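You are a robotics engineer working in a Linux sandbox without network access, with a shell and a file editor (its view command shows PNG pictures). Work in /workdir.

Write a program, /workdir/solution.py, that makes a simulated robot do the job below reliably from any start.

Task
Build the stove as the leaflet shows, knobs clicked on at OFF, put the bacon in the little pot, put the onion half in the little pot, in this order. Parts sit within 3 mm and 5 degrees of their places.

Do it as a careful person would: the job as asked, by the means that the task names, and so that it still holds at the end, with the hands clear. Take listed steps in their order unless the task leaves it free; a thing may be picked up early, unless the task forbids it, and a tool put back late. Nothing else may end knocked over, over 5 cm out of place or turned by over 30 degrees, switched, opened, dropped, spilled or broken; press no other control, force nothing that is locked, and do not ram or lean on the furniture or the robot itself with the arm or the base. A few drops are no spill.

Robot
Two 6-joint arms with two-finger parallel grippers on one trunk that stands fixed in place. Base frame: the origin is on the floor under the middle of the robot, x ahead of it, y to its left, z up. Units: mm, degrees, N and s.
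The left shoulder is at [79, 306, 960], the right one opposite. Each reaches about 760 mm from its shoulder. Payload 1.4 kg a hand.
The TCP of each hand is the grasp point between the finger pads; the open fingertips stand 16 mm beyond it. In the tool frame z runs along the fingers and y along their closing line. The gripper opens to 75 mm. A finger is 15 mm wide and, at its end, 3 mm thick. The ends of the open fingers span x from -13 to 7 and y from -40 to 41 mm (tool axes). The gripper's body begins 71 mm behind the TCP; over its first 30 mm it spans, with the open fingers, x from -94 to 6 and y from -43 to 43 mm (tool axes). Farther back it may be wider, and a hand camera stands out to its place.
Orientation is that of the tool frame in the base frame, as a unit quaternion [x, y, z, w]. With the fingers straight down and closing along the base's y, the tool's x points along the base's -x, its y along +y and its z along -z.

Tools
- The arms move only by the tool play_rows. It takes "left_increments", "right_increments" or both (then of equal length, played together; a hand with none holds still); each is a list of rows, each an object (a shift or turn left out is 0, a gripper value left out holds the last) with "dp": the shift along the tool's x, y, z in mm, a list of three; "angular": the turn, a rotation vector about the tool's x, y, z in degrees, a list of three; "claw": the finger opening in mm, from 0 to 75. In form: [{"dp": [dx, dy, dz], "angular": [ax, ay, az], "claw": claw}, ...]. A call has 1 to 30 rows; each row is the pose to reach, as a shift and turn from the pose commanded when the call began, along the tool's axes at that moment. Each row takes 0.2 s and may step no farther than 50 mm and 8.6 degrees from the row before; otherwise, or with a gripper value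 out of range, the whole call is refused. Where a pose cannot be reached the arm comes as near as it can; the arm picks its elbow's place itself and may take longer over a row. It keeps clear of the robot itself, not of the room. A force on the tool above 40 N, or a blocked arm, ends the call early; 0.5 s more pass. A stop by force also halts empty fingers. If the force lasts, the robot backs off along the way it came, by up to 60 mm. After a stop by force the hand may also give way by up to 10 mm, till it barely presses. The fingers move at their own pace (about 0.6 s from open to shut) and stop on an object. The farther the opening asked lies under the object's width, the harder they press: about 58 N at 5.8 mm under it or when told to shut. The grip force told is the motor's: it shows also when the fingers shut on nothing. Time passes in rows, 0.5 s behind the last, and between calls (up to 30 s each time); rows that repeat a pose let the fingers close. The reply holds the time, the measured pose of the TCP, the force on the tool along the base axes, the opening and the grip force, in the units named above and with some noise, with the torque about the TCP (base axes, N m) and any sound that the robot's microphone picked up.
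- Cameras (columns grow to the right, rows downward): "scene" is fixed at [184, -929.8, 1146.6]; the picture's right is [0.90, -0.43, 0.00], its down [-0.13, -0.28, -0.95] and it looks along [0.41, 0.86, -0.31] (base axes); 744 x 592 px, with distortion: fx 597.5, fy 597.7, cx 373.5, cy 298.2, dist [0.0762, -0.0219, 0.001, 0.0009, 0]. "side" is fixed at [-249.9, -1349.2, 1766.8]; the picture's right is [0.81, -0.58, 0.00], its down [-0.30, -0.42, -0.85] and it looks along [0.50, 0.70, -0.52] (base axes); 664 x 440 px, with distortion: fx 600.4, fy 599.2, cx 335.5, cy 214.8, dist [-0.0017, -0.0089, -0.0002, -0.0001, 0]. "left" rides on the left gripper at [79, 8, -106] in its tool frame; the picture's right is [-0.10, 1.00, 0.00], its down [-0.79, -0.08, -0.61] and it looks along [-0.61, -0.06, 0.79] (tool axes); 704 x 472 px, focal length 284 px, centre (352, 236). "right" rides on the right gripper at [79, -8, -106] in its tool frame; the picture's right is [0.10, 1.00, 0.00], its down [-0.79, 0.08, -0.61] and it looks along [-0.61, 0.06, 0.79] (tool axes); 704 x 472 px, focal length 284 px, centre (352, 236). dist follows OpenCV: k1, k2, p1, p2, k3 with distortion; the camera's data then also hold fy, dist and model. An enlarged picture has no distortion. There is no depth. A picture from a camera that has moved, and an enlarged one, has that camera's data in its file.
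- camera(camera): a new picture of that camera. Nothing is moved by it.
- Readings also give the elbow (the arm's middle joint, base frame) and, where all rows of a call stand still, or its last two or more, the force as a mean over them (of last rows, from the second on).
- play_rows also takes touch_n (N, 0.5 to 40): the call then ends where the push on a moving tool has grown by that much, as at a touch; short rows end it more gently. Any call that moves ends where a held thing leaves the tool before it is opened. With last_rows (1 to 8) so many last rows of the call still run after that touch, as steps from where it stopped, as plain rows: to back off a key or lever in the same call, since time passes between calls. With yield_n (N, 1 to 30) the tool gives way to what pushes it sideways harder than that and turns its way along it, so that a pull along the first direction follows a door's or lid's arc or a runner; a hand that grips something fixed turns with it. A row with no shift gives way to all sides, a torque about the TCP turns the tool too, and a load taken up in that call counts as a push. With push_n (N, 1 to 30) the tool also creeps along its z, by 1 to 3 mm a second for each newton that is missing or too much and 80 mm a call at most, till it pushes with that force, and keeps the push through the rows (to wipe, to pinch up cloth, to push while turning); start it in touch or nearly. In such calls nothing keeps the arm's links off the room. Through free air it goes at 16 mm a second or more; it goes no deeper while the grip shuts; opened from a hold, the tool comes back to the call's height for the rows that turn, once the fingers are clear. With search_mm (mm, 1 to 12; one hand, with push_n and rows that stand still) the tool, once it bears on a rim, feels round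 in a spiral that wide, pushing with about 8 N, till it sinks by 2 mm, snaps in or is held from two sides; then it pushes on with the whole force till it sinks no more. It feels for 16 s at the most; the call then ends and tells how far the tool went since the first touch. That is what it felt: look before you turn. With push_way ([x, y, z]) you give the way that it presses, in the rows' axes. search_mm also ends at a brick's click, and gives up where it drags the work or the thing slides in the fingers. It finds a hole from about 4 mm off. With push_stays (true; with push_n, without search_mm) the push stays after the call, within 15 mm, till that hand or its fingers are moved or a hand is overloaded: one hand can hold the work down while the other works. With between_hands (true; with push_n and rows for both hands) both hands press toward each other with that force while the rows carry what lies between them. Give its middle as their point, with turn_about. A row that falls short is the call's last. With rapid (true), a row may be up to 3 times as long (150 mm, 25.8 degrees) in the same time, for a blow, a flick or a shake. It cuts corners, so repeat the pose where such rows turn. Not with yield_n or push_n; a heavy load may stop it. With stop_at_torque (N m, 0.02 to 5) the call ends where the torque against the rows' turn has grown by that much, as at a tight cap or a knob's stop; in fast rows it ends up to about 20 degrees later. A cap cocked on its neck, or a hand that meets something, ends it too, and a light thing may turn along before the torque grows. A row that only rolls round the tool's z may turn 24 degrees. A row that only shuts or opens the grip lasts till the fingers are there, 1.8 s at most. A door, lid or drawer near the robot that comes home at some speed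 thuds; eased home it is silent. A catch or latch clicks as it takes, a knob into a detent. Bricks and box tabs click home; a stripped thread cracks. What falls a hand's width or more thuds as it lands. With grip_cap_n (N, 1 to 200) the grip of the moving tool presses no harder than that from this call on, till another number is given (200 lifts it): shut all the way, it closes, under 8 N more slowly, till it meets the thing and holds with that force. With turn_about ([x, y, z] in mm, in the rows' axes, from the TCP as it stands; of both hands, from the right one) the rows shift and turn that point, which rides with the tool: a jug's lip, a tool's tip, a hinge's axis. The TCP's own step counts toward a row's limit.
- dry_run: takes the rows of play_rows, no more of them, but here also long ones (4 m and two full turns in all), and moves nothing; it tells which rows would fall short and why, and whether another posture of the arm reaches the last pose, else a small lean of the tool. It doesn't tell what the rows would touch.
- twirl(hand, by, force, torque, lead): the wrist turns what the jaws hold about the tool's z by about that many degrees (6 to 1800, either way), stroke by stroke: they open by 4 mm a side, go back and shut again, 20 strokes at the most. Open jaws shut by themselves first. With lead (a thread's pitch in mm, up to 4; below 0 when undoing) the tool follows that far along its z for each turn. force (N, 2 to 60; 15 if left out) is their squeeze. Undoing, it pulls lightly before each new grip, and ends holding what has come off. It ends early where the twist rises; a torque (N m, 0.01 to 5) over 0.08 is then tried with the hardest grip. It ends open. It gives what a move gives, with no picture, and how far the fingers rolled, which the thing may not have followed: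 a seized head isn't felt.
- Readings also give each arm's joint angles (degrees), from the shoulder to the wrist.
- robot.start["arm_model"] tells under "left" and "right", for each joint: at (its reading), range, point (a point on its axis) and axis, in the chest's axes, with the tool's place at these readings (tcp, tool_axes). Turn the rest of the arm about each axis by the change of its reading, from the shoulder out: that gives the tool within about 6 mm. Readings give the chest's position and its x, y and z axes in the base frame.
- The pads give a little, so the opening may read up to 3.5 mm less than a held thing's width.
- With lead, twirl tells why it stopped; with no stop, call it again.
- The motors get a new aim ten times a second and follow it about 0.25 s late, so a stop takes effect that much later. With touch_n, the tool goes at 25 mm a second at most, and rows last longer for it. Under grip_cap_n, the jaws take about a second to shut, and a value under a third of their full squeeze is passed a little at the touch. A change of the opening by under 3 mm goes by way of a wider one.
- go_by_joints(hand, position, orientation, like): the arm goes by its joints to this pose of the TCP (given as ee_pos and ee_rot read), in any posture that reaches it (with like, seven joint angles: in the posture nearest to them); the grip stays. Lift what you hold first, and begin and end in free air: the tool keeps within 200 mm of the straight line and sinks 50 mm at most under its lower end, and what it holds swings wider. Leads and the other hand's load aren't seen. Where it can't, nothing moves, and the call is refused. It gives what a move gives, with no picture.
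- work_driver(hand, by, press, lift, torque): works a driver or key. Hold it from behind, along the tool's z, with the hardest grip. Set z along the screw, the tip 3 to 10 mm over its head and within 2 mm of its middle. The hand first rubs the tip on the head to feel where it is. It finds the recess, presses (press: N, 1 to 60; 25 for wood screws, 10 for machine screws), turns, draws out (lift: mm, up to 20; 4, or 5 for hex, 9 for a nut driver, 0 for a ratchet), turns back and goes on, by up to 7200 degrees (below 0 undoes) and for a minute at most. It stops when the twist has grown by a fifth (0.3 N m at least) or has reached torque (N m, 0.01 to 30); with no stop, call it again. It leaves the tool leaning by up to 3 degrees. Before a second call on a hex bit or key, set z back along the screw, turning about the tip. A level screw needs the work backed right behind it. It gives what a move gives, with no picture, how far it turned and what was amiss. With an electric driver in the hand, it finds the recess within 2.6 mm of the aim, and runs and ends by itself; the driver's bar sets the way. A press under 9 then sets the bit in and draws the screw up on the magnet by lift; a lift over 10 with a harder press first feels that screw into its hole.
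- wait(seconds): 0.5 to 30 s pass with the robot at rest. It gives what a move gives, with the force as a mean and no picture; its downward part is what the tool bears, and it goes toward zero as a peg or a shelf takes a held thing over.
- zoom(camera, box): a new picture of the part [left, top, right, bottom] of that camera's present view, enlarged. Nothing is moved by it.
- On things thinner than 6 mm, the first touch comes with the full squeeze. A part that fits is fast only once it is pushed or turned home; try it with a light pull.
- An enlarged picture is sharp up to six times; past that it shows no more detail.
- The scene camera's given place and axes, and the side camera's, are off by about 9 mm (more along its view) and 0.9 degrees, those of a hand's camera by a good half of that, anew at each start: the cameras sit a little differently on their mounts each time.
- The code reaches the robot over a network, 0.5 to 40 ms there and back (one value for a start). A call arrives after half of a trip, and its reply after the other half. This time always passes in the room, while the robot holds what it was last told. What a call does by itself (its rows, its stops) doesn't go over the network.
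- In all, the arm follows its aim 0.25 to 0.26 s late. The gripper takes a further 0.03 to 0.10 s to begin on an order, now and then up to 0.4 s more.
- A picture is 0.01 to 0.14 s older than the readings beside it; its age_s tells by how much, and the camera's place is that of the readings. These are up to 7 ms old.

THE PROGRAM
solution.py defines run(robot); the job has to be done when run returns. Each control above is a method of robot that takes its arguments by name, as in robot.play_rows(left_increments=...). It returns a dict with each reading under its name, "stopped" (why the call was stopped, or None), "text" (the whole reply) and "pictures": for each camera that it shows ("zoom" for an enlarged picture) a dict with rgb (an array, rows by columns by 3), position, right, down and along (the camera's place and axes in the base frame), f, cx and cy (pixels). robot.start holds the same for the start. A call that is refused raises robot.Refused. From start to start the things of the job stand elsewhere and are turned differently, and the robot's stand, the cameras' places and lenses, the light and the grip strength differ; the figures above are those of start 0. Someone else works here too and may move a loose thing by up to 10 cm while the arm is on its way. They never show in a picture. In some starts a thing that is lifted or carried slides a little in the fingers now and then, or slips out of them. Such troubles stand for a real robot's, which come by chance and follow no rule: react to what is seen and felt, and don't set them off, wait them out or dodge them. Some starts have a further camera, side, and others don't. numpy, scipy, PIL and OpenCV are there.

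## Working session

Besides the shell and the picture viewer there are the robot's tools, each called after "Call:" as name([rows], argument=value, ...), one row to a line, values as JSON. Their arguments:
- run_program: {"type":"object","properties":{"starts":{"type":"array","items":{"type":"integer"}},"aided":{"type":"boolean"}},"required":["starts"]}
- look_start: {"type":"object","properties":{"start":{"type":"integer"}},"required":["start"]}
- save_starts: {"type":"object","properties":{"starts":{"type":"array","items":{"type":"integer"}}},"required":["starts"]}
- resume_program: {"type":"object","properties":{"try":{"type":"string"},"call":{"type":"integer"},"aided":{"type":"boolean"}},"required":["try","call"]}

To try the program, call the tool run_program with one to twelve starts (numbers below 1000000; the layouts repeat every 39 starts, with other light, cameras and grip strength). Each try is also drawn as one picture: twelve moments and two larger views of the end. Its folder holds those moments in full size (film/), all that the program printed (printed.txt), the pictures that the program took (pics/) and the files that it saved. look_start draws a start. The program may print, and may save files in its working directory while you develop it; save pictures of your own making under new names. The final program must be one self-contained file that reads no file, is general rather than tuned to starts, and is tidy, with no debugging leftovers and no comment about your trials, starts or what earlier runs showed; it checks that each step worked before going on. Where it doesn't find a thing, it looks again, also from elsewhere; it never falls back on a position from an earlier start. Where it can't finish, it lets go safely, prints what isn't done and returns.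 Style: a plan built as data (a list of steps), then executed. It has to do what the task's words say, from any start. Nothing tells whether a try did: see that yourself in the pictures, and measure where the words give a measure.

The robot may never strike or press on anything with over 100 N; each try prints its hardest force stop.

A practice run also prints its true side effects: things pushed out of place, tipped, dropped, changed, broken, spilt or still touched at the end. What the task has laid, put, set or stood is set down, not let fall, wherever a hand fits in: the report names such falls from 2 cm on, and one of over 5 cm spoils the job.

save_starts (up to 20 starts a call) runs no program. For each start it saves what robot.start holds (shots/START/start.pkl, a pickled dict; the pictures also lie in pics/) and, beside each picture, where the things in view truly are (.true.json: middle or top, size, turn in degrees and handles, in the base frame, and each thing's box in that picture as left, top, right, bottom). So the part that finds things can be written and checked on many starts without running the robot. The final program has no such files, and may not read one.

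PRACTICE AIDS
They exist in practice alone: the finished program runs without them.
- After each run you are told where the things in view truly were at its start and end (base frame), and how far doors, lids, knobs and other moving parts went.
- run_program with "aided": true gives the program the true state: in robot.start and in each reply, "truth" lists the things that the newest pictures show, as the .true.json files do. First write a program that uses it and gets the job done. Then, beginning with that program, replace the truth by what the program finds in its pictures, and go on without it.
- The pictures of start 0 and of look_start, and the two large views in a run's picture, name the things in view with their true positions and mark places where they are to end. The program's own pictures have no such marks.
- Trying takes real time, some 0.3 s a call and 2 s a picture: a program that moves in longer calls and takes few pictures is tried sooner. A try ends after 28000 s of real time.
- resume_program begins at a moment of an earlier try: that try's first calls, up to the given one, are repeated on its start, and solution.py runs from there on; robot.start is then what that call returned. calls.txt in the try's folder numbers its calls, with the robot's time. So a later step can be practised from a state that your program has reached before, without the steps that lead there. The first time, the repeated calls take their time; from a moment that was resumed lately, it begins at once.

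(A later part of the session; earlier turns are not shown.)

```bash
cd /workdir && cat src/30_vision_core.py src/35_colours.py src/40_kinematics.py src/45_gripper.py
```

```text
# ---------------------------------------------------------------- fitting shapes to pictures

class View:
    """A picture with its camera. frame is the camera's pose: x right, y down, z along the view."""

    def __init__(self, picture, frame=None, blind=None):
        self.rgb = np.ascontiguousarray(picture["rgb"])
        self.f, self.centre = picture["f"], np.array([picture["cx"], picture["cy"]])
        if picture.get("dist") is not None:
            lens = np.array([[self.f, 0, picture["cx"]], [0, picture.get("fy", self.f), picture["cy"]], [0, 0, 1]])
            ideal = np.array([[self.f, 0, picture["cx"]], [0, self.f, picture["cy"]], [0, 0, 1]])
            self.rgb = cv2.undistort(self.rgb, lens, np.asarray(picture["dist"], float), None, ideal)
        self.frame = camera_frame(picture) if frame is None else frame
        self.size = np.array(self.rgb.shape[1::-1])
        self.blind = np.zeros(self.rgb.shape[:2], np.uint8) if blind is None else blind
        self.tones = np.log(self.rgb.astype(np.float32) + DARKNESS) @ TONE_AXES
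        self.blurred, self.colours = {}, None

    def pixels(self, points):
        """Pixels of points that are given in the camera's own axes."""
        return points[..., :2] / np.maximum(points[..., 2:], 1.0) * self.f + self.centre - HALF_PIXEL

    def project(self, points):
        return self.pixels(carry(inverse(self.frame), points))

    def rays(self, pixels):
        flat = (np.asarray(pixels, float) - self.centre + HALF_PIXEL) / self.f
        return np.concatenate([flat, np.ones_like(flat[..., :1])], -1) @ self.frame[:3, :3].T

    def on_level(self, pixels, height):
        rays = self.rays(pixels)
        return self.frame[:3, 3] + rays * (height - self.frame[2, 3]) / np.minimum(rays[..., 2:], -1e-3)

    def shows(self, pixels, margin=2):
        inside = ((pixels >= margin) & (pixels <= self.size - 1 - margin)).all(-1)
        whole = np.clip(np.round(pixels), 0, self.size - 1).astype(int)
        return inside & (self.blind[whole[..., 1], whole[..., 0]] == 0)

    def smooth(self, sigma):
        sigma = round(2 * sigma) / 2
        if sigma not in self.blurred:
            self.blurred[sigma] = cv2.GaussianBlur(self.rgb.astype(np.float32) + DARKNESS, (0, 0), max(sigma, 0.5))
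        return self.blurred[sigma]

    def contour(self, bodies, others=()):
        """The visible edges of bodies, a list of (shape, pose), in the base frame."""
        eye, rows = self.frame[:3, 3], []
        for i, (shape, frame) in enumerate(bodies):
            part = shape.contour(carry(inverse(frame), eye))
            part[:, :9] = (part[:, :9].reshape(-1, 3) @ frame[:3, :3].T).reshape(-1, 9)
            part[:, :3] += frame[:3, 3]
            local = carry(inverse(self.frame), part[:, :3])
            part = part[(local[:, 2] > 20) & self.shows(self.pixels(local))]
            for other, place in [*bodies[:i], *bodies[i + 1:], *others]:
                back = inverse(place)
                part = part[~other.hides(carry(back, part[:, :3]), carry(back, eye))]
            rows.append(part)
        return np.vstack(rows)

    def edge_geometry(self, rows):
        """For contour rows: pixels, unit normals there, and pixels along the normal for each mm of shift."""
        local = carry(inverse(self.frame), rows[:, :3])
        sheet = np.cross(local, rows[:, 3:6] @ self.frame[:3, :3])
        sheet /= np.maximum(np.linalg.norm(sheet[:, :2], axis=1, keepdims=True), 1e-9)
        rate = (sheet * self.f / local[:, 2:]) @ self.frame[:3, :3].T
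        flip = np.where((rate * rows[:, 6:9]).sum(1, keepdims=True) < 0, -1.0, 1.0)
        return self.pixels(local), sheet[:, :2] * flip, rate * flip

    def edge_strength(self, pixels, normals, step, count):
        """How much the picture changes across the normals, at count steps to either side."""
        line = pixels[:, None] + normals[:, None] * step * np.arange(-count - 1, count + 2)[:, None]
        aside = normals[:, None, ::-1] * [1, -1] * step * 1.5
        image = self.smooth(0.7 * step)
        samples = [cv2.remap(image, (line + k * aside).astype(np.float32), None, cv2.INTER_LINEAR,
                             borderMode=cv2.BORDER_REPLICATE) for k in (-1, 0, 1)]
        mean = sum(samples) / 3
        level = 0.75 * maximum_filter(mean, (1, 9, 1))[:, 1:-1]
        across = np.linalg.norm((mean[:, 2:] - mean[:, :-2]) / level @ TONE_AXES, axis=2)
        along = np.linalg.norm((samples[2] - samples[0])[:, 1:-1] / level @ TONE_AXES, axis=2) / 1.5
        return np.maximum(across - along, 0) * self.shows(line[:, 1:-1], 1)

    def edge_peaks(self, pixels, normals, step, count):
        """Offsets (px) of the edges near each sample, and how far each is to be believed (0 to 1)."""
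        g = self.edge_strength(pixels, normals, step, count + 2)
        left, mid, right = g[:, 1:-3], g[:, 2:-2], g[:, 3:-1]
        peak = (mid > left) & (mid >= right) & (left > 0) & (right > 0)
        fine = np.clip(0.5 * (left - right) / np.minimum(left - 2 * mid + right, -1e-6), -0.5, 0.5)
        sharp = np.maximum(mid - 0.6 * np.minimum(g[:, :-4], g[:, 4:]), 0)
        belief = peak * sharp ** 2 / (sharp ** 2 + FAINT_EDGE ** 2) * (0.6 + 0.4 * np.minimum(sharp / 0.4, 1))
        return (np.arange(-count, count + 1) + fine) * step, belief


TONE_AXES = np.array([[0.58, 1.2, 0.7], [0.58, 0.0, -1.4], [0.58, -1.2, 0.7]], np.float32)
DARKNESS, FAINT_EDGE = 14, 0.045
HALF_PIXEL = 0.5


def camera_frame(picture):
    axes = np.array([picture["right"], picture["down"], picture["along"]]).T
    return pose(Rotation.from_matrix(axes).as_matrix(), picture["position"])


def spread(mm, degrees):
    """Covariance of a step from its standard deviations (numbers, or one for each axis)."""
    return np.diag(np.r_[np.broadcast_to(mm, 3), np.broadcast_to(degrees, 3)] ** 2.0)


Fit = namedtuple("Fit", "frame score count covariance")


def refine(views, bodies, frame, prior, others=(), reach=3.0, start=None):
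    """Move a group of bodies, given as (shape, pose in the group), from frame onto the edges in the views.

    prior is the covariance of the step from frame; reach (mm) is how far off the edges may lie.
    """
    current = frame if start is None else start
    stiffness = np.linalg.inv(prior)
    widths = [reach * 0.5 ** k for k in range(8) if reach * 0.5 ** k > 0.3] + [0.25]
    for width in widths:
        placed = [(shape, current @ inner) for shape, inner in bodies]
        found = []
        for view in views:
            rows = view.contour(placed, others)
            if len(rows) < 8:
                continue
            pixels, normals, rate = view.edge_geometry(rows)
            scale = np.median(np.linalg.norm(rate, axis=1))
            sigma = max(width * scale, 0.7)
            step = max(1.0, min(sigma / 2, 0.5 * scale))
            offsets, belief = view.edge_peaks(pixels, normals, step, int(3 * sigma / step) + 2)
            jacobian = np.c_[rate, np.radians(np.cross(rows[:, :3] - current[:3, 3], rate))]
            found.append((jacobian / sigma, offsets / sigma, belief, rows[:, 9]))
        if not found:
            return Fit(frame, 0.0, 0, prior)
        gone, step = difference(current, frame), np.zeros(6)
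        for _ in range(6):
            normal, pull, matched = stiffness.copy(), -stiffness @ gone, 0.0
            for jacobian, offsets, belief, weights in found:
                near = belief * np.exp(-0.5 * (offsets - (jacobian @ step)[:, None]) ** 2)
                total = near.sum(1)
                trust = weights * total / (total + 0.25) * SAMPLE_WORTH
                normal += (jacobian.T * trust) @ jacobian
                pull += jacobian.T @ (trust * (near * offsets).sum(1) / (total + 1e-9))
                matched += weights @ near.max(1)
            step = np.linalg.solve(normal, pull)
        current = nudged(current, step)
    count = sum(weights.sum() for *_, weights in found)
    return Fit(current, matched / max(count, 40), count, np.linalg.inv(normal))


SAMPLE_WORTH = 0.5


def edge_field(tones):
    """For each pixel, a vector at twice the angle of the edge there; it is 1 long at a clear edge."""
    gx, gy = (cv2.Sobel(cv2.GaussianBlur(tones, (0, 0), 0.6), cv2.CV_32F, *d, scale=0.25) for d in ((1, 0), (0, 1)))
    xx, yy, xy = (gx * gx).sum(2), (gy * gy).sum(2), (gx * gy).sum(2)
    return np.dstack([xx - yy, 2 * xy]) / (xx + yy + 0.15 ** 2)[..., None]


def slide(view, bodies, frames, reach, others=(), grain=1.0, keep=3):
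    """Try each of the frames at all shifts across the view within reach (mm); give the best as (score, frame)."""
    middle = carry(inverse(view.frame), frames[0][:3, 3])
    scale = view.f / max(middle[2], 40.0)
    cell = max(1.0, grain * scale)
    size = np.round(view.size / cell).astype(int)
    seen = cv2.resize((view.blind == 0).astype(np.float32), tuple(size), interpolation=cv2.INTER_AREA) > 0.99
    field = edge_field(cv2.resize(view.tones, tuple(size), interpolation=cv2.INTER_AREA)) * seen[..., None]
    far = int(reach * scale / cell) + 1
    field = cv2.copyMakeBorder(field.astype(np.float32), far, far, far, far, cv2.BORDER_CONSTANT)
    windows = np.lib.stride_tricks.sliding_window_view(field, (2 * far + 1, 2 * far + 1), (0, 1))
    grid = np.mgrid[-far:far + 1, -far:far + 1]
    penalty = 0.06 * (grid ** 2).sum(0) / far ** 2
    results = []
    for frame in frames:
        rows = view.contour([(shape, frame @ inner) for shape, inner in bodies], others)
        if len(rows) < 8:
            continue
        pixels, normals, _ = view.edge_geometry(rows)
        col, row = np.clip((pixels + 0.5) * size / view.size, 0, size - 1).astype(int).T
        wanted = np.c_[normals[:, 0] ** 2 - normals[:, 1] ** 2, 2 * normals[:, 0] * normals[:, 1]] * rows[:, 9:]
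        scores = np.tensordot(wanted.astype(np.float32), windows[row, col], 2) / (rows[:, 9].sum() + 10) - penalty
        tops = np.argwhere(scores >= cv2.dilate(scores, np.ones((5, 5))))
        for top in sorted(tops, key=lambda t: -scores[tuple(t)])[:keep]:
            local = carry(inverse(view.frame), frame[:3, 3])
            moved = local + np.r_[(top[::-1] - far) * cell * local[2] / view.f, 0]
            results.append((scores[tuple(top)], pose(frame[:3, :3], carry(view.frame, moved))))
    return sorted(results, key=lambda result: -result[0])[:keep]


# ---------------------------------------------------------------- telling things by their colours

# Tones (brightness, warmth, pinkness) less those of the wood round about, with their spreads.
COLOURS = {
    "board": ((0.1, -0.02, -0.014), (0.35, 0.11, 0.018)),
    "table": ((-0.1, 0.02, 0.014), (0.35, 0.11, 0.018)),
    "black": ((-1.25, -0.45, 0.065), (0.4, 0.12, 0.03)),
    "grey": ((-0.1, -0.4, 0.045), (0.35, 0.1, 0.03)),
    "white": ((0.8, -0.42, 0.04), (0.3, 0.1, 0.035)),
    "cream": ((0.2, -0.2, -0.03), (0.4, 0.08, 0.025)),
    "brass": ((-0.45, 0.52, -0.22), (0.45, 0.2, 0.07)),
    "red": ((-0.6, 0.2, 0.25), (0.45, 0.2, 0.09)),
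    "brown": ((-1.0, -0.2, 0.125), (0.35, 0.11, 0.03)),
}
PLAIN_WOOD, WOOD_SPREAD = np.float32([8.5, 0.5, -0.09]), np.float32([0.7, 0.085, 0.035])


def colour_maps(view):
    """For each colour, how surely each pixel has it, whatever the light and the camera's cast."""
    if view.colours is None:
        tones = cv2.GaussianBlur(view.tones, (0, 0), 1)
        small, wood = tones[::8, ::8], PLAIN_WOOD.copy()
        wood[1] = np.clip(np.percentile(small[..., 1], 88), 0.35, 0.75)
        for _ in range(3):
            share = np.exp(-0.5 * (((small - wood) / WOOD_SPREAD) ** 2).sum(2, keepdims=True)) + 1e-9
            wood = (small * share).sum((0, 1)) / share.sum()
        near = cv2.GaussianBlur(np.dstack([small * share, share]), (0, 0), view.f / 45) + 0.02 * np.r_[wood, 1]
        tones = tones - cv2.resize((near[..., :3] / near[..., 3:]).astype(np.float32), tuple(view.size))
        odds = {name: (1 + (((tones - np.float32(mean)) / np.float32(width)) ** 2).sum(2) / 8) ** -6
                for name, (mean, width) in COLOURS.items()}
        total = sum(odds.values()) + 0.002
        view.colours = {name: value / total for name, value in odds.items()}
    return view.colours


def colour_match(views, probes, origins, yaws):
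    """How well the views bear out a thing, from 0 to 1, by yaw and by the rows and columns of its origins.

    probes lists (points, colours); colours that begin with "not" are to be absent.
    """
    match = np.ones((len(yaws), *origins.shape[:2]))
    for points, colours in probes:
        sums = np.zeros((*match.shape, 2))
        for view in views:
            free = np.float32(view.blind == 0)
            share = sum(colour_maps(view)[name] for name in colours.split() if name != "not")
            image = np.dstack([free * (1 - share if colours.startswith("not") else share), free])
            local = carry(inverse(view.frame), origins).astype(np.float32)[:, :, None]
            nearness = np.minimum((300 / np.linalg.norm(local, axis=3)) ** 3, 1.5)
            for total, yaw in zip(sums, yaws):
                pixels = view.pixels(local + np.float32(points @ rot_z(yaw).T @ view.frame[:3, :3]))
                samples = cv2.remap(image, np.float32(pixels).reshape(len(origins), -1, 2), None, cv2.INTER_NEAREST)
                total += samples.reshape(pixels.shape).mean(2) * nearness
        match *= (sums[..., 0] + 0.003) / (sums[..., 1] + 0.03)
    return match


def floor_grid(low, high, step):
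    """Points of a grid between two corners, as rows by columns by (x, y)."""
    return np.dstack(np.meshgrid(*[np.arange(a, b, step) for a, b in zip(low, high)], indexing="ij"))


def outline_match(views, outline, origins, yaws):
    """How well the views bear out a level outline, given by its corners, in the same form as colour_match."""
    step = origins[1, 0, 0] - origins[0, 0, 0]
    size = int(np.abs(outline[:, :2]).max() / step * 1.2)
    corner = origins[0, 0, :2] - size * step
    grid = floor_grid(corner, origins[-1, -1, :2] + (size + 0.5) * step, step)
    grid = np.dstack([grid, np.full(grid.shape[:2], origins[0, 0, 2] + outline[0, 2])])
    sums = np.zeros((*grid.shape[:2], 3), np.float32)
    for view in views:
        pixels = view.project(grid)
        seen = cv2.erode(np.uint8(view.shows(pixels)), np.ones((5, 5)))
        field = edge_field(cv2.remap(cv2.GaussianBlur(view.tones, (0, 0), 1), np.float32(pixels), None, cv2.INTER_LINEAR))
        nearness = np.minimum((350 / np.linalg.norm(grid - view.frame[:3, 3], axis=2)) ** 3, 1)
        sums += np.dstack([field, np.ones_like(seen)]) * (seen * nearness)[..., None]
    field = cv2.GaussianBlur(sums[..., :2] / (sums[..., 2:] + 0.3), (0, 0), 0.7)
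    matches = []
    for yaw in yaws:
        pattern, corners = np.zeros((2 * size + 1, 2 * size + 1, 2), np.float32), outline @ rot_z(yaw).T
        for ends in zip(corners, np.roll(corners, 1, 0)):
            angle = -2 * math.radians(heading(ends[1] - ends[0]))
            cv2.line(pattern, *(np.round(np.array(ends)[:, 1::-1] / step).astype(int) + size),
                     (math.cos(angle), math.sin(angle)))
        matches.append(cv2.matchTemplate(field, pattern, cv2.TM_CCORR) / (pattern ** 2).sum())
    return np.array(matches)


def likely_places(matches, origins, yaws, keep):
    """The best few (match, pose) for a thing, from its matches on a grid of origins."""
    tops = np.argwhere(matches >= maximum_filter(matches, (3, 7, 7), mode=("wrap", "nearest", "nearest")))
    tops = tops[np.argsort(-matches[tuple(tops.T)])[:keep]]
    return [(matches[k, i, j], pose(rot_z(yaws[k]), origins[i, j])) for k, i, j in tops]
# ---------------------------------------------------------------- the arm's geometry

SIDES = {"left": 1, "right": -1}
SHOULDER = np.array([60.0, 300.0, 960.0])
SHOULDER_LINK, UPPER_ARM, FOREARM, WRIST_LINK, FOREARM_BEND = 20.0, 264.0, 252.24, 74.0, 103.76
WRIST_TO_TCP = np.array([44.0, 0.0, 166.3])
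STRETCHED = FOREARM_BEND - 90
LOWEST = np.array([-145.0, -85.0, STRETCHED + 25, -85.0, 6.0, -115.0])
HIGHEST = np.array([170.0, 115.0, 165.0, 85.0, 174.0, 115.0])


def shoulder(side):
    return SHOULDER * [1, side, 1]


def chain(side, joints):
    """The tool's pose, and a point on each joint's axis with that axis."""
    swing = rot_z(-side * joints[0])
    points = [shoulder(side), shoulder(side) + swing[:, 0] * SHOULDER_LINK]
    points.append(points[1] + swing @ rot_y(joints[1])[:, 2] * UPPER_ARM)
    points.append(points[2] + swing @ rot_y(joints[1] + joints[2] - FOREARM_BEND)[:, 0] * FOREARM)
    pitched = swing @ rot_y(joints[1] + joints[2] + joints[3])
    points += [points[3] + pitched[:, 2] * WRIST_LINK] * 2
    rotation = pitched @ rot_x(-side * (joints[4] - 90)) @ rot_z(-side * joints[5])
    axes = [-side * UP, *[swing[:, 1]] * 3, -side * pitched[:, 0], -side * rotation[:, 2]]
    return pose(rotation, points[4] + rotation @ WRIST_TO_TCP), np.array(points), np.array(axes)


def forward(side, joints):
    return chain(side, joints)[0]


def jacobian(side, joints, point):
    """How a point that rides with the tool shifts and turns for each degree of each joint."""
    _, points, axes = chain(side, joints)
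    return np.c_[np.radians(np.cross(axes, point - points)), axes].T


def backward(side, tools):
    """Joint angles for one tool pose or an array of them. Out of reach, the elbow comes out below STRETCHED."""
    rotation = tools[..., :3, :3]
    wrist = tools[..., :3, 3] - rotation @ WRIST_TO_TCP - shoulder(side)
    swing = np.arctan2(wrist[..., 1], wrist[..., 0])
    cos, sin = np.cos(swing)[..., None], np.sin(swing)[..., None]
    out = cos * rotation[..., 0, :] + sin * rotation[..., 1, :]
    across = cos * rotation[..., 1, :] - sin * rotation[..., 0, :]
    pitch = np.arctan2(out[..., 2], rotation[..., 2, 2]) % (2 * math.pi)
    sway, roll = -np.arcsin(np.clip(across[..., 2], -1, 1)), np.arctan2(across[..., 0], across[..., 1])
    far = np.hypot(wrist[..., 0], wrist[..., 1]) - SHOULDER_LINK - WRIST_LINK * np.sin(pitch)
    high = wrist[..., 2] - WRIST_LINK * np.cos(pitch)
    bend = (far ** 2 + high ** 2 - UPPER_ARM ** 2 - FOREARM ** 2) / (2 * UPPER_ARM * FOREARM)
    elbow = np.arccos(np.clip(bend, -1, 1))
    lift = np.arctan2(far, high) - np.arctan2(FOREARM * np.sin(elbow), UPPER_ARM + FOREARM * np.cos(elbow))
    joints = np.degrees(np.stack([-side * swing, lift, elbow, pitch - lift - elbow, -side * sway, -side * roll], -1))
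    joints[..., 2] -= 100 * np.maximum(bend - 1, 0)
    return joints + [0, 0, STRETCHED, -STRETCHED, 90, 0]


def spare_travel(joints):
    """Degrees left to the nearest joint limit; below zero where a pose cannot be reached."""
    return np.minimum(joints - LOWEST, HIGHEST - joints).min(-1)


def weight_torques(side, joints):
    """Torques (N m) on the joints from the arm's own weight."""
    tool, points, axes = chain(side, joints)
    places = [points[1:3].mean(0), points[2:4].mean(0), points[3], points[4], carry(tool, [-44, 0, -120])]
    torques = np.zeros(6)
    for place, weight, last in zip(places, (11.8, 9.8, 3.9, 3.9, 8.8), (2, 3, 4, 5, 6)):
        torques[:last] += (axes[:last] * np.cross(UP, place - points[:last])).sum(1) * weight / 1000
    return torques


def load_torques(side, joints, point):
    """Torques (N m) on the joints from each newton that hangs at a point of the tool."""
    tool, points, axes = chain(side, joints)
    return (axes * np.cross(UP, carry(tool, point) - points)).sum(1) / 1000


# ---------------------------------------------------------------- the gripper

# A finger's corners in the tool frame, with y counted from its pad.
FINGER_FRONT = np.array([(6, 0, 14.1), (6, 2.6, 14.1), (5.6, 7.6, -11.9), (6.6, 23.5, -52.9)])
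FINGER_BACK = np.array([(-6.8, 0, 14.1), (-43.5, 1.7, -28.2), (-95, 0, -53)])
OPEN = 75.0


def on_finger(points, width, side):
    return (np.asarray(points, float) + [0, width / 2, 0]) * [1, side, 1]


def finger_edges(width):
    """The edges of both fingers that the hand's camera sees."""
    shape, facing = Shape(1.5), (1, 0, -1)
    for side in (-1, 1):
        corners = on_finger(np.vstack([FINGER_BACK[1::-1], FINGER_FRONT]), width, side)
        for i in range(5):
            shape.line(corners[i], corners[i + 1], facing, facing, spacing=0.7 if i == 2 else None)
    return shape


def gripper_mask(view, tool, width):
    """The pixels that the hand itself covers."""
    hulls = [[(x, y, z) for x, z in ((8, -61), (8, -100), (-95, -72), (-95, -100)) for y in (-62, 62)]]
    for side in (-1, 1):
        waist = [FINGER_FRONT[2], (6, 0, -12), (-30, 0, -12)]
        hulls.append(on_finger([*FINGER_FRONT[:2], FINGER_BACK[0], *waist], width, side))
        hulls.append(on_finger([*waist, FINGER_FRONT[3], (6, 0, -62), (6, 23, -72), *FINGER_BACK[1:], (-95, 0, -62)],
                               width, side))
    mask = np.ones(view.rgb.shape[:2], np.uint8)
    for hull in hulls:
        pixels = np.clip(view.project(carry(tool, hull)), -20000, 20000).astype(np.int32)
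        cv2.fillConvexPoly(mask, cv2.convexHull(pixels), 0)
    return (cv2.distanceTransform(mask, cv2.DIST_L2, 3) < view.f / 90 + 1).astype(np.uint8)


def camera_mount(picture, nominal, width):
    """The camera's true pose in the tool frame, from where the open fingers show in its picture."""
    view, fingers = View(picture, nominal), [(finger_edges(width), HOME)]
    depths = [pose(None, nominal[:3, 2] * depth) for depth in range(-12, 13, 3)]
    fits = [refine([view], fingers, HOME, spread(5, 0.4), reach=1.5, start=frame)
            for _, frame in slide(view, fingers, depths, 14, grain=0.5, keep=4)]
    best = max(fits, key=lambda fit: fit.score)
    return best.score, inverse(best.frame) @ nominal


def hand_points(width):
    """Rows of point (tool frame) and padding that stand for the hand with its camera."""
    rows = []
    for side, z in itertools.product((-1, 1), (16, 12, 8, *range(3, -54, -7))):
        thickness = np.interp(-z, -FINGER_FRONT[1:, 2], FINGER_FRONT[1:, 1])
        back = np.interp(-z, (-16, 28, 41, 53), (-6.8, -43.5, -62, -95))
        section = [(x, thickness, z) for x in np.linspace(6, back, 1 + math.ceil((6 - back) / 14))]
        rows += [(*point, 0.0) for point in on_finger([*section, (6, 0, z), (back, 0, z)], width, side)]
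    rows += [(x, y, -66, 6) for x in (2, -44, -90) for y in range(-56, 57, 16)]
    rows += [(x, 0, -113, 12) for x in (20, 40, 60)]
    rows += [(87 + x, y, -111 + z, 6) for x, z in ((-16, -2), (16, 2), (2, -16), (-2, 16)) for y in (-19, 0, 19)]
    return np.array(rows + [(-44, 0, z, 40) for z in (-110, -166, -240)] + [(-95, 0, -180, 45)])
```

```bash
cd /workdir && cat dev/load.py dev/debug.py dev/t_fits.py dev/t_plan.py tools/dbg.sh tools/ed.py; ls runs | tail -20; df -h /workdir | tail -1
```

```text
import glob,sys,pickle,time
sys.path[:0]=['/workdir/tools','/workdir/dev']
for _f in sorted(glob.glob('/workdir/src/*.py')):
    exec(compile(open(_f).read(),_f,'exec'))
np.set_printoptions(precision=2,suppress=True,linewidth=200)
from mont import mont
def draw(view,bodies,others=(),img=None,col=(0,255,0),k=1,r=1):
    im=cv2.resize(view.rgb[...,::-1],None,fx=k,fy=k,interpolation=cv2.INTER_CUBIC) if img is None else img
    rows=view.contour(bodies,others)
    for p in view.project(rows[:,:3]): cv2.circle(im,tuple(np.round(((p+.5)*k-.5)*16).astype(int)),int(16*r),col,-1,cv2.LINE_AA,4)
    return im
def crop(view,im,frame,rad,k=1,out=460):
    c=carry(inverse(view.frame),frame[:3,3]); p=view.pixels(c)*k; s=rad*view.f/c[2]*k
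    M=np.array([[out/2/s,0,out/2-p[0]*out/2/s],[0,out/2/s,out/2-p[1]*out/2/s]])
    return cv2.warpAffine(im,M,(out,out),flags=cv2.INTER_AREA if s>out/2 else cv2.INTER_CUBIC)
exec(open('/workdir/dev/debug.py').read())
def getlog(run):
    L=pickle.load(open(glob.glob(f'/workdir/runs/{run}/log.pkl')[0],'rb'))
    return L
def logview(L,i):
    l=L['looks'][i]; p=dict(l['pic'],rgb=cv2.imdecode(l['pic']['rgb'],1)); v=View(p,l['frame']); v.blind=gripper_mask(v,l['frame']@inverse(l['mount']),l['width']); v.angles=l['angles']; v.index=i; v.l=l; return v
class FakeRobot:
    def __init__(s,start): s.start=start
NAMES={'alloy ring base':BASE,'bacon':BACON,'black flame cover':COVER,'brass flame ring':RING,'little pot':POT,'onion half':ONION,'pan support':SUPPORT,'stove knob':KNOB}
def truth(s):
    from lay import things
    return things(s%39)
def survey_views(s,calibrated=True):
    L=getlog(f'009_start{s}'); cal=Calibration(); arms={h:Arm(FakeRobot(L['start']),h,cal) for h in SIDES}
    if calibrated:
        cal.state=L['state'].copy(); cal.covariance=L['cov'].copy(); cal.errors(1)[3]=0; cal.errors(-1)[3]=0
    V=[]
    for i,l in enumerate(L['looks']):
        v=logview(L,i); v.arm=arms[l['h']]; v.arm.place(v); V.append(v)
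    return cal,arms,V
def replay_survey(run,n=14):
    """calibrate on the first n looks of a log; gives scene, views"""
    L=getlog(run); cal=Calibration(); arms={h:Arm(FakeRobot(L['start']),h,cal) for h in SIDES}; V=[]
    for i,l in enumerate(L['looks'][:n]):
        v=logview(L,i); v.arm=arms[l['h']]; v.arm.place(v); V.append(v)
    sc=Scene(cal); found=[(find_stove(v),v) for v in V[:4]]
    fit,v=max(found,key=lambda p:(p[0].score-.3)*p[0].count); cal.put_stove(fit.frame); cal.absorb(v,fit)
    for i in (4,5,6,0,1,2,3,11,12,13,7,8,9,10):
        v=V[i]; cal.moved(v.arm.side,math.inf); v.arm.place(v); f=fit_stove(sc,v)
        if f.score>.5: cal.absorb(v,f)
    for s in (1,-1): cal.moved(s,math.inf)
    for v in V: v.arm.place(v)
    return sc,V
import pickle,time
np.set_printoptions(precision=2,suppress=True,linewidth=200)
DBG=dict(follow=[],looks=[],notes=[])
def debug_follow(arm,motors,ways,path,push):
    DBG['follow'].append(dict(h=arm.hand,want=motors,ways=ways,got=arm.motors.copy(),order=arm.order.copy(),path=np.array(path),held=arm.held.kind.name if arm.held else None,grip=arm.grip,push=push,trim=arm.trim.copy(),clock=arm.reply['clock'],force=arm.reply[arm.hand+'_wrist_force']))
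def debug_look(arm,view,picture,reply):
    view.truth=reply.get('truth')
    view.index=len(DBG['looks'])
    DBG['looks'].append(dict(h=arm.hand,pic={k:(v if k!='rgb' else cv2.imencode('.png',v)[1]) for k,v in picture.items()},angles=view.angles,frame=view.frame.copy(),width=arm.width,mount=arm.mount,tool=arm.tool,truth=view.truth))
def debug_save(robot,**more):
    pickle.dump(dict({k:v for k,v in DBG.items() if k!='file'},start=robot.start,**more),open('log.pkl','wb'))
def debug_note(*what):
    def fmt(x):
        if isinstance(x,(float,np.floating)): return '%.2f'%x
        if isinstance(x,(list,tuple)): return '('+' '.join(fmt(y) for y in x)+')'
        return str(x)
    line=' '.join(fmt(x) for x in what); DBG['notes'].append(line)
    if DBG.get('echo'): print(line)
    if DBG.get('file'): DBG['file'].write(line+'\n'); DBG['file'].flush()
def debug_play(arm,reply):
    extra=[l for l in reply['text'].splitlines() if not l.startswith(('clock','left_','right_','chest ','left joints','right joints','stops so far','truth'))]
    if reply['stopped'] or extra: debug_note('   REPLY',reply['stopped'],extra,[k for k in reply if not k.startswith(('clock','left','right','chest ','text','stopped','pictures','truth'))])
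def debug_start(robot):
    DBG['file']=open('dbg.txt','w'); DBG['t0']=time.time(); DBG['fits']=[]; return Spy(robot)
def debug_fit(what,view,kind,fit,expected,others,axes=None):
    d=difference(fit.frame,expected)
    if axes is not None: d=np.kron(np.eye(2),axes[:3,:3]).T@d
    debug_note('  ',what,'#%d'%view.index,kind.name,fit.score,int(fit.count),d,'lean',lean_of(fit.frame),'z',fit.frame[2,3])
    if what=='check' and getattr(view,'truth',None): debug_truth(view.truth,kind,fit,expected,axes)
    if 'fits' in DBG: DBG['fits'].append(dict(what=what,i=view.index,kind=KINDS_BY_NAME(kind),frame=fit.frame,expected=expected,view=view.frame.copy(),score=fit.score,others=[(SHAPE_INDEX(s),f) for s,f in others]))
ALLK=[KNOB,BASE,RING,COVER,SUPPORT,POT,ONION,BACON,BACON_ON_SIDE,BACON_ON_END]
def KINDS_BY_NAME(kind): return [k is kind for k in ALLK].index(True)
def SHAPE_INDEX(shape): return ([k.shape is shape for k in ALLK]+[shape is STOVE,True]).index(True)
class Spy:
    def __init__(s,robot): s.r=robot; s.start=robot.start; s.Refused=robot.Refused; DBG['calls']=[]
    def __getattr__(s,name):
        def call(**kw):
            rep=getattr(s.r,name)(**kw); DBG['calls'].append((name,kw,{k:v for k,v in rep.items() if k!='pictures'})); return rep
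        return call
TRUE_NAMES={'alloy base':'alloy ring base','black cover':'black flame cover','brass ring':'brass flame ring','knob':'stove knob'}
def debug_truth(T,kind,fit,expected,stove):
    try:
        if isinstance(T,dict): T=T.get('things',T)
        st=[t for t in T if t['name']=='table stove'][0]; S=pose(rot_z(st['yaw']),(*st['centre'][:2],792))
        if stove is None: return
        want=inverse(stove)@expected
        c=[(carry(inverse(S),t['centre'])-want[:3,3],t) for t in T if t['name']==TRUE_NAMES.get(kind.name,kind.name)]
        d,t=min(c,key=lambda p:length(p[0][:2]))
        debug_note('      TRUE',kind.name,d[:2],'z',t['centre'][2],'yaw',float(wrap(t['yaw']-st['yaw']-yaw_of(want),kind.period or 1)),'tilt',t['tilt'])
    except Exception as e: debug_note('      no truth',repr(e))
_run=run
def run(robot):
    try: _run(robot)
    finally: debug_save(robot)
"""usage: t_fits.py run idx... : overlay of logged fits by view index"""
exec(open('/workdir/dev/load.py').read())
L=getlog(sys.argv[1]); ims=[]
SH=[k.shape for k in ALLK]+[STOVE,BOARD]
for a in sys.argv[2:]:
    whole=a.endswith('w'); i=int(a.rstrip('w'))
    v=logview(L,i); fs=[f for f in L['fits'] if f['i']==i]
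    if not fs: ims.append(v.rgb[...,::-1].copy()); continue
    f=fs[-1]; v.frame=f['view']; k=ALLK[f['kind']]; K=1 if whole else 3
    im=draw(v,[(k.shape,f['frame'])],[(SH[j],fr) for j,fr in f['others']],k=K,r=.7 if whole else 1.2)
    im=im if whole else crop(v,im,f['frame']@shift(z=k.height/2),k.radius+25,k=K,out=420)
    cv2.putText(im,'%d %s %.2f'%(i,f['what'],f['score']),(4,16),0,.55,(0,0,255),2); ims.append(im)
h=max(i.shape[0] for i in ims); w=max(i.shape[1] for i in ims); cols=max(1,min(len(ims),1420//w))
out=np.zeros((h*-(-len(ims)//cols),w*cols,3),np.uint8)
for n,i in enumerate(ims): out[n//cols*h:n//cols*h+i.shape[0],n%cols*w:n%cols*w+i.shape[1]]=i
cv2.imwrite('/workdir/view/f.png',out)
exec(open('/workdir/dev/load.py').read())
def truth_scene(s,off=(0,0,0)):
    S=pickle.load(open(f'/workdir/shots/{s}/start.pkl','rb')); cal=Calibration(); arms=[Arm(FakeRobot(S),h,cal) for h in SIDES]
    T=truth(s); st=[t for t in T if t['name']=='table stove'][0]; cal.put_stove(pose(rot_z(st['yaw']),(*st['centre'][:2],792))); scene=Scene(cal)
    B={t['name']:t for t in T if 'board' in t['name']}
    l,r=B.get('stove grate board'),B.get('little pot board')
    c=st['centre']
    lp=l['centre'][:2] if l else ([r['centre'][0],r['centre'][1]+630] if r else [c[0]-35,c[1]+315]); rp=r['centre'][:2] if r else [lp[0],lp[1]-630]
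    scene.boards=[shift(*lp,740),shift(*rp,740)]
    for t in T:
        if t['name'] in NAMES:
            k=NAMES[t['name']]
            if t['tilt']==90: k=BACON_ON_SIDE; t=dict(t,tilt=0,centre=t['centre'])
            R=scene.rests(k,np.array(t['centre']),t['yaw']); f=min(R,key=lambda f:abs(lean_of(f)-t['tilt'])+abs(carry(f,[0,0,k.height/2])[2]-t['centre'][2]))
            f[:3,3]+=t['centre']-carry(f,[0,0,k.height/2]); scene.loose.append(Thing(k,shift(*off)@f))
    scene.boards=[shift(*off)@b for b in scene.boards]; cal.state[:3]+=off
    return scene,arms
if __name__=='__main__':
  dx=float(([a[1:] for a in sys.argv[1:] if a[0]=='x']+[0])[0]); lim=float(([a[1:] for a in sys.argv[1:] if a[0]=='c']+[0])[0])
  for s in [int(a) for a in sys.argv[1:] if a.isdigit()]:
    scene,arms=truth_scene(s,(dx,0,0)); out=[]; t0=time.time()
    for step in PLAN[:-1]:
        cands=[t for t in scene.loose if t.kind.name==step.name]
        txt=''; worst=0
        for n in range(3):
            def goals(k): return goals_of(scene,step,k)
            leg,thing=min(((plan_leg(scene,arms,t,goals(t.kind)),t) for t in cands),key=lambda p:p[0].cost); cands=[thing]; worst=max(worst,leg.cost)
            bl=scene.blocks(thing); a=thing.frame@leg.hold; b=scene.stove@leg.landing@leg.hold
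            g=[gaps(bl,x[None],hand_points(leg.width+8)).min() for x in (a,b)]; q=[leg.arm.joints_for(x) for x in (a,b)]
            tilt=np.degrees(np.arctan2(leg.hold[2,0],-leg.hold[2,2]))
            txt+='%s%.0f t%.0f e%.0f/%.0f g%.0f/%.0f'%(leg.arm.hand[0].upper(),leg.cost,tilt,q[0][2],q[1][2],*g)+(' l%.0f'%lean_of(leg.landing) if lean_of(leg.landing)>1 else '')+('' if leg.final else '>')
            if step.seat is None and leg.final: txt+=' d%.0f'%(leg.landing[2,3]-53.9)+' @%.0f,%.0f'%tuple((scene.stove[:3,:3]@(leg.landing-scene.pot.frame)[:3,3])[:2])
            if leg.final:
                scene.loose.remove(thing); thing.frame=leg.landing; scene.built.append(thing)
                if step.seat is None: thing.frame=pose(rot_z(yaw_of(leg.landing)),(*carry(leg.landing,UP*14)[:2],53.9))
                break
            f=scene.stove@leg.landing; thing.frame=pose(rot_z(yaw_of(f)),scene.grounded(f[None,:2,3])[0])
        if worst>lim or step.seat is None: out.append(step.name.split()[-1][:3]+':'+txt)
    print(s,'%.0fs'%(time.time()-t0),' | '.join(out),flush=True)
#!/bin/bash
# dbg.sh RUN from-regex [n]
sed 's/  */ /g; s/\[ /[/g' /workdir/runs/$1/dbg.txt | awk -v p="$2" '$0~p{f=1} f' | head -${3:-40} | cut -c1-${4:-170}
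def sub(p,*pairs):
    p='/workdir/src/'+p; s=open(p).read()
    for a,b in pairs:
        if isinstance(a,tuple):
            i=s.index(a[0]); j=s.index(a[1],i) if a[1] else len(s); s=s[:i]+b+s[j:]
        else:
            assert s.count(a)==1,(p,a,s.count(a)); s=s.replace(a,b)
    open(p,'w').write(s)
022_start45
022_start47
022_start49
022_start50
022_start54
022_start55
022_start56
023_start9
024_start0
024_start1
024_start2
024_start3
024_start4
024_start5
025_start0
025_start1
025_start16
025_start2
025_start5
025_start6
/dev/vda        252G  3.9G   78G   5% /
```

```bash
cd /workdir && cat runs/025_start0/printed.txt | head -60; tools/dbg.sh 025_start0 "STEP put the bacon" 60
```

```text
the right arm did not get there: stopped in row 2 (right hand): the arm was blocked; the commanded pose is now the measured one
the fingers did not close on the brass ring
the brass ring is not where it was
the little pot does not sit right
the little pot does not sit right
the bacon does not sit right
the bacon cannot be carried to its place from where it seems to be
the bacon cannot be carried to its place from where it seems to be
the bacon cannot be carried to its place from where it seems to be
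the bacon cannot be carried to its place from where it seems to be
the bacon cannot be carried to its place from where it seems to be
the bacon cannot be carried to its place from where it seems to be
the bacon cannot be carried to its place from where it seems to be
the bacon cannot be carried to its place from where it seems to be
not done: put the bacon in the little pot
not done: put the onion half in the little pot
not done: see that the little pot still sits right
STEP put the bacon in the little pot 1352.78
 leg bacon right 24.17 tilt 44.00 final True [13.5 28.88 134.35 -3.27 137.51 88.86] [26.76 63.59 49.13 7.48 99.46 -1.37]
 inspect #85 bacon 0.67 223 [-3.33 -0.21 2.35 2.96 6.57 0.61] lean 14.45 z 747.39
 leg bacon right 21.28 tilt 44.00 final True [11.1 28.03 129.22 7. 132.51 86.74] [26.76 63.59 49.13 7.48 99.46 -1.37]
 take miss [0.61 -0.06 0.73 -0.04 -0.04 -0.13]
 gripped 36.30 38.00 8.90 [2.79 0.67 0.62 0.16 -0.5 -0.12]
 in hand #86 bacon 0.72 143 [-1.72 -0.75 3.17 2.59 -1.84 1.32] lean 19.87 z 925.18
 stove 0.49 439.40 [-1.1 0.18 -1.67 0.32 -0.05 -0.03]
 line up [0. 0.62 0. -0.34 0.3 0. ]
 line up [0. 0.58 0. 0.15 0.03 0. ]
 lowered [1.09 0.39 -1.5 -0.27 -0.13 -0.12] (-0.80 0.10 1.20)
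 stove 0.59 815.00 [1.89 0.98 0.96 0.05 -0.26 0.03]
 check #87 bacon 0.00 0 [0. 0. -14.48 17.26 12.09 -108.98] lean 0.00 z 848.50
 stove 0.56 1201.00 [0.93 0.48 0.72 0.01 -0.43 -0.07]
 check #88 bacon 0.00 0 [0. 0. -14.48 17.26 12.09 -108.98] lean 0.00 z 848.42
 stove 0.54 401.60 [1.96 1.95 -0.03 0.05 -0.08 -0.34]
 check #89 bacon 0.00 0 [0. 0. -14.48 17.26 12.09 -108.99] lean 0.00 z 848.31
TROUBLE the bacon does not sit right
STEP put the bacon in the little pot 1440.95
 leg bacon right 21.47 tilt 44.00 final True [26.85 64.25 48.08 7.8 99.79 -1.55] [26.77 63.67 49.01 7.47 99.47 -1.38]
 inspect #90 bacon 0.50 95 [-2.38 3.89 -10.62 -8.75 32.51 17.25] lean 15.68 z 851.55
 leg bacon left inf tilt 45.00 final True [16.88 83.04 -15.59 50.35 56.48 161.81] [20.77 86.45 -386.95 122.85 75.67 15.08]
TROUBLE the bacon cannot be carried to its place from where it seems to be
STEP put the bacon in the little pot 1463.56
candidate bacon [406.24 52.68 742.41] 0.89 0.28 [401.39 34.42 742.33] 1.04 -90.20
candidate bacon [406.24 72.68 742.41] 0.86 0.44 [400.48 73.89 742.43] 0.05 -90.42
candidate bacon [666.24 232.68 794.41] 0.59 0.70 [694.14 285.01 749.73] 0.09 103.45
candidate bacon [706.24 322.68 749.43] 0.54 0.67 [705.84 305.55 749.55] 0.13 151.48
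 leg bacon left 22.98 tilt 41.00 final True [3.8 67.96 47.89 24.39 101.46 13.31] [24.66 55.79 54.52 13.92 85.33 -17.23]
 inspect #93 bacon 0.63 246 [11.47 -13.14 -5.17 -26.04 19.77 -101.13] lean 28.58 z 744.56
 leg bacon left inf tilt 45.00 final True [2.06 100.44 -405.58 139.29 87.95 0.09] [20.61 86.11 -391.85 123.22 75.78 14.96]
TROUBLE the bacon cannot be carried to its place from where it seems to be
STEP put the bacon in the little pot 1503.62
candidate bacon [726.24 247.68 742.41] 0.72 0.49 [726.41 237.6 744.8 ] 9.52 89.38
candidate bacon [671.24 247.68 742.41] 0.71 0.46 [692.58 243.17 741.67] 0.54 1.44
candidate bacon [571.24 242.68 742.41] 0.68 0.37 [566.38 243.28 742.51] 0.30 0.69
candidate bacon [746.24 177.68 794.41] 0.65 0.96 [804.13 142.82 742.39] 0.01 69.92
 leg bacon left inf tilt 45.00 final True [0.94 92.34 -273.7 92.22 48.18 63.79] [20.73 86.35 -388.06 122.95 75.7 15.05]
TROUBLE the bacon cannot be carried to its place from where it seems to be
STEP put the bacon in the little pot 1534.94
candidate bacon [571.24 242.68 742.41] 0.67 0.60 [564.27 243.76 745.21] 10.24 -0.08
candidate bacon [641.24 247.68 742.41] 0.62 0.75 [649.84 243.62 745.77] 10.89 -1.24
candidate bacon [631.24 57.68 794.41] 0.59 0.36 [659.3 33.46 794.52] 0.67 -53.84
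candidate bacon [531.24 -87.32 742.41] 0.55 0.54 [534.21 -96.14 749.31] 0.20 12.41
 leg bacon left 963.30 tilt 37.00 final True [10.48 57.67 69.42 14.09 104.58 0.94] [27.73 55.74 52.74 18.32 94.83 -7.68]
TROUBLE the bacon cannot be carried to its place from where it seems to be
STEP put the bacon in the little pot 1562.59
candidate bacon [616.24 247.68 742.41] 0.70 0.50 [601.64 242.59 742.63] 2.04 0.23
candidate bacon [656.24 247.68 742.41] 0.65 0.55 [722.7 242.4 742.44] 1.52 -0.55
candidate bacon [676.24 247.68 742.41] 0.64 0.52 [694.16 242.48 742.66] 1.70 -0.39
candidate bacon [556.24 247.68 742.41] 0.64 0.55 [560.58 242.36 742.34] 1.83 -0.43
 leg bacon left 1023.96 tilt 47.00 final True [5.54 72.99 45.71 14.33 92.9 4.59] [25.54 61.19 51.93 3.72 91.49 -9.34]
TROUBLE the bacon cannot be carried to its place from where it seems to be
STEP put the bacon in the little pot 1598.68
candidate bacon [596.24 242.68 742.41] 0.74 0.54 [584.87 242.42 742.28] 2.21 -0.58
candidate bacon [661.24 247.68 742.41] 0.67 0.47 [654.13 242.54 742.45] 2.30 0.64
candidate bacon [716.24 247.68 742.41] 0.64 0.50 [707.88 242.24 749.94] 4.52 -0.77
candidate bacon [746.24 177.68 794.41] 0.62 0.68 [803.67 151.25 742.81] 0.08 -17.83
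 leg bacon left inf tilt 45.00 final True [12.53 92.79 -465.69 118.32 93.93 -3.69] [20.61 86.11 -391.85 123.22 75.78 14.96]
TROUBLE the bacon cannot be carried to its place from where it seems to be
```

```bash
cd /workdir && export OMP_NUM_THREADS=1 OPENBLAS_NUM_THREADS=1 && python dev/t_fits.py 025_start0 87w 88w 89w 90w
```

```text
(no output)
```

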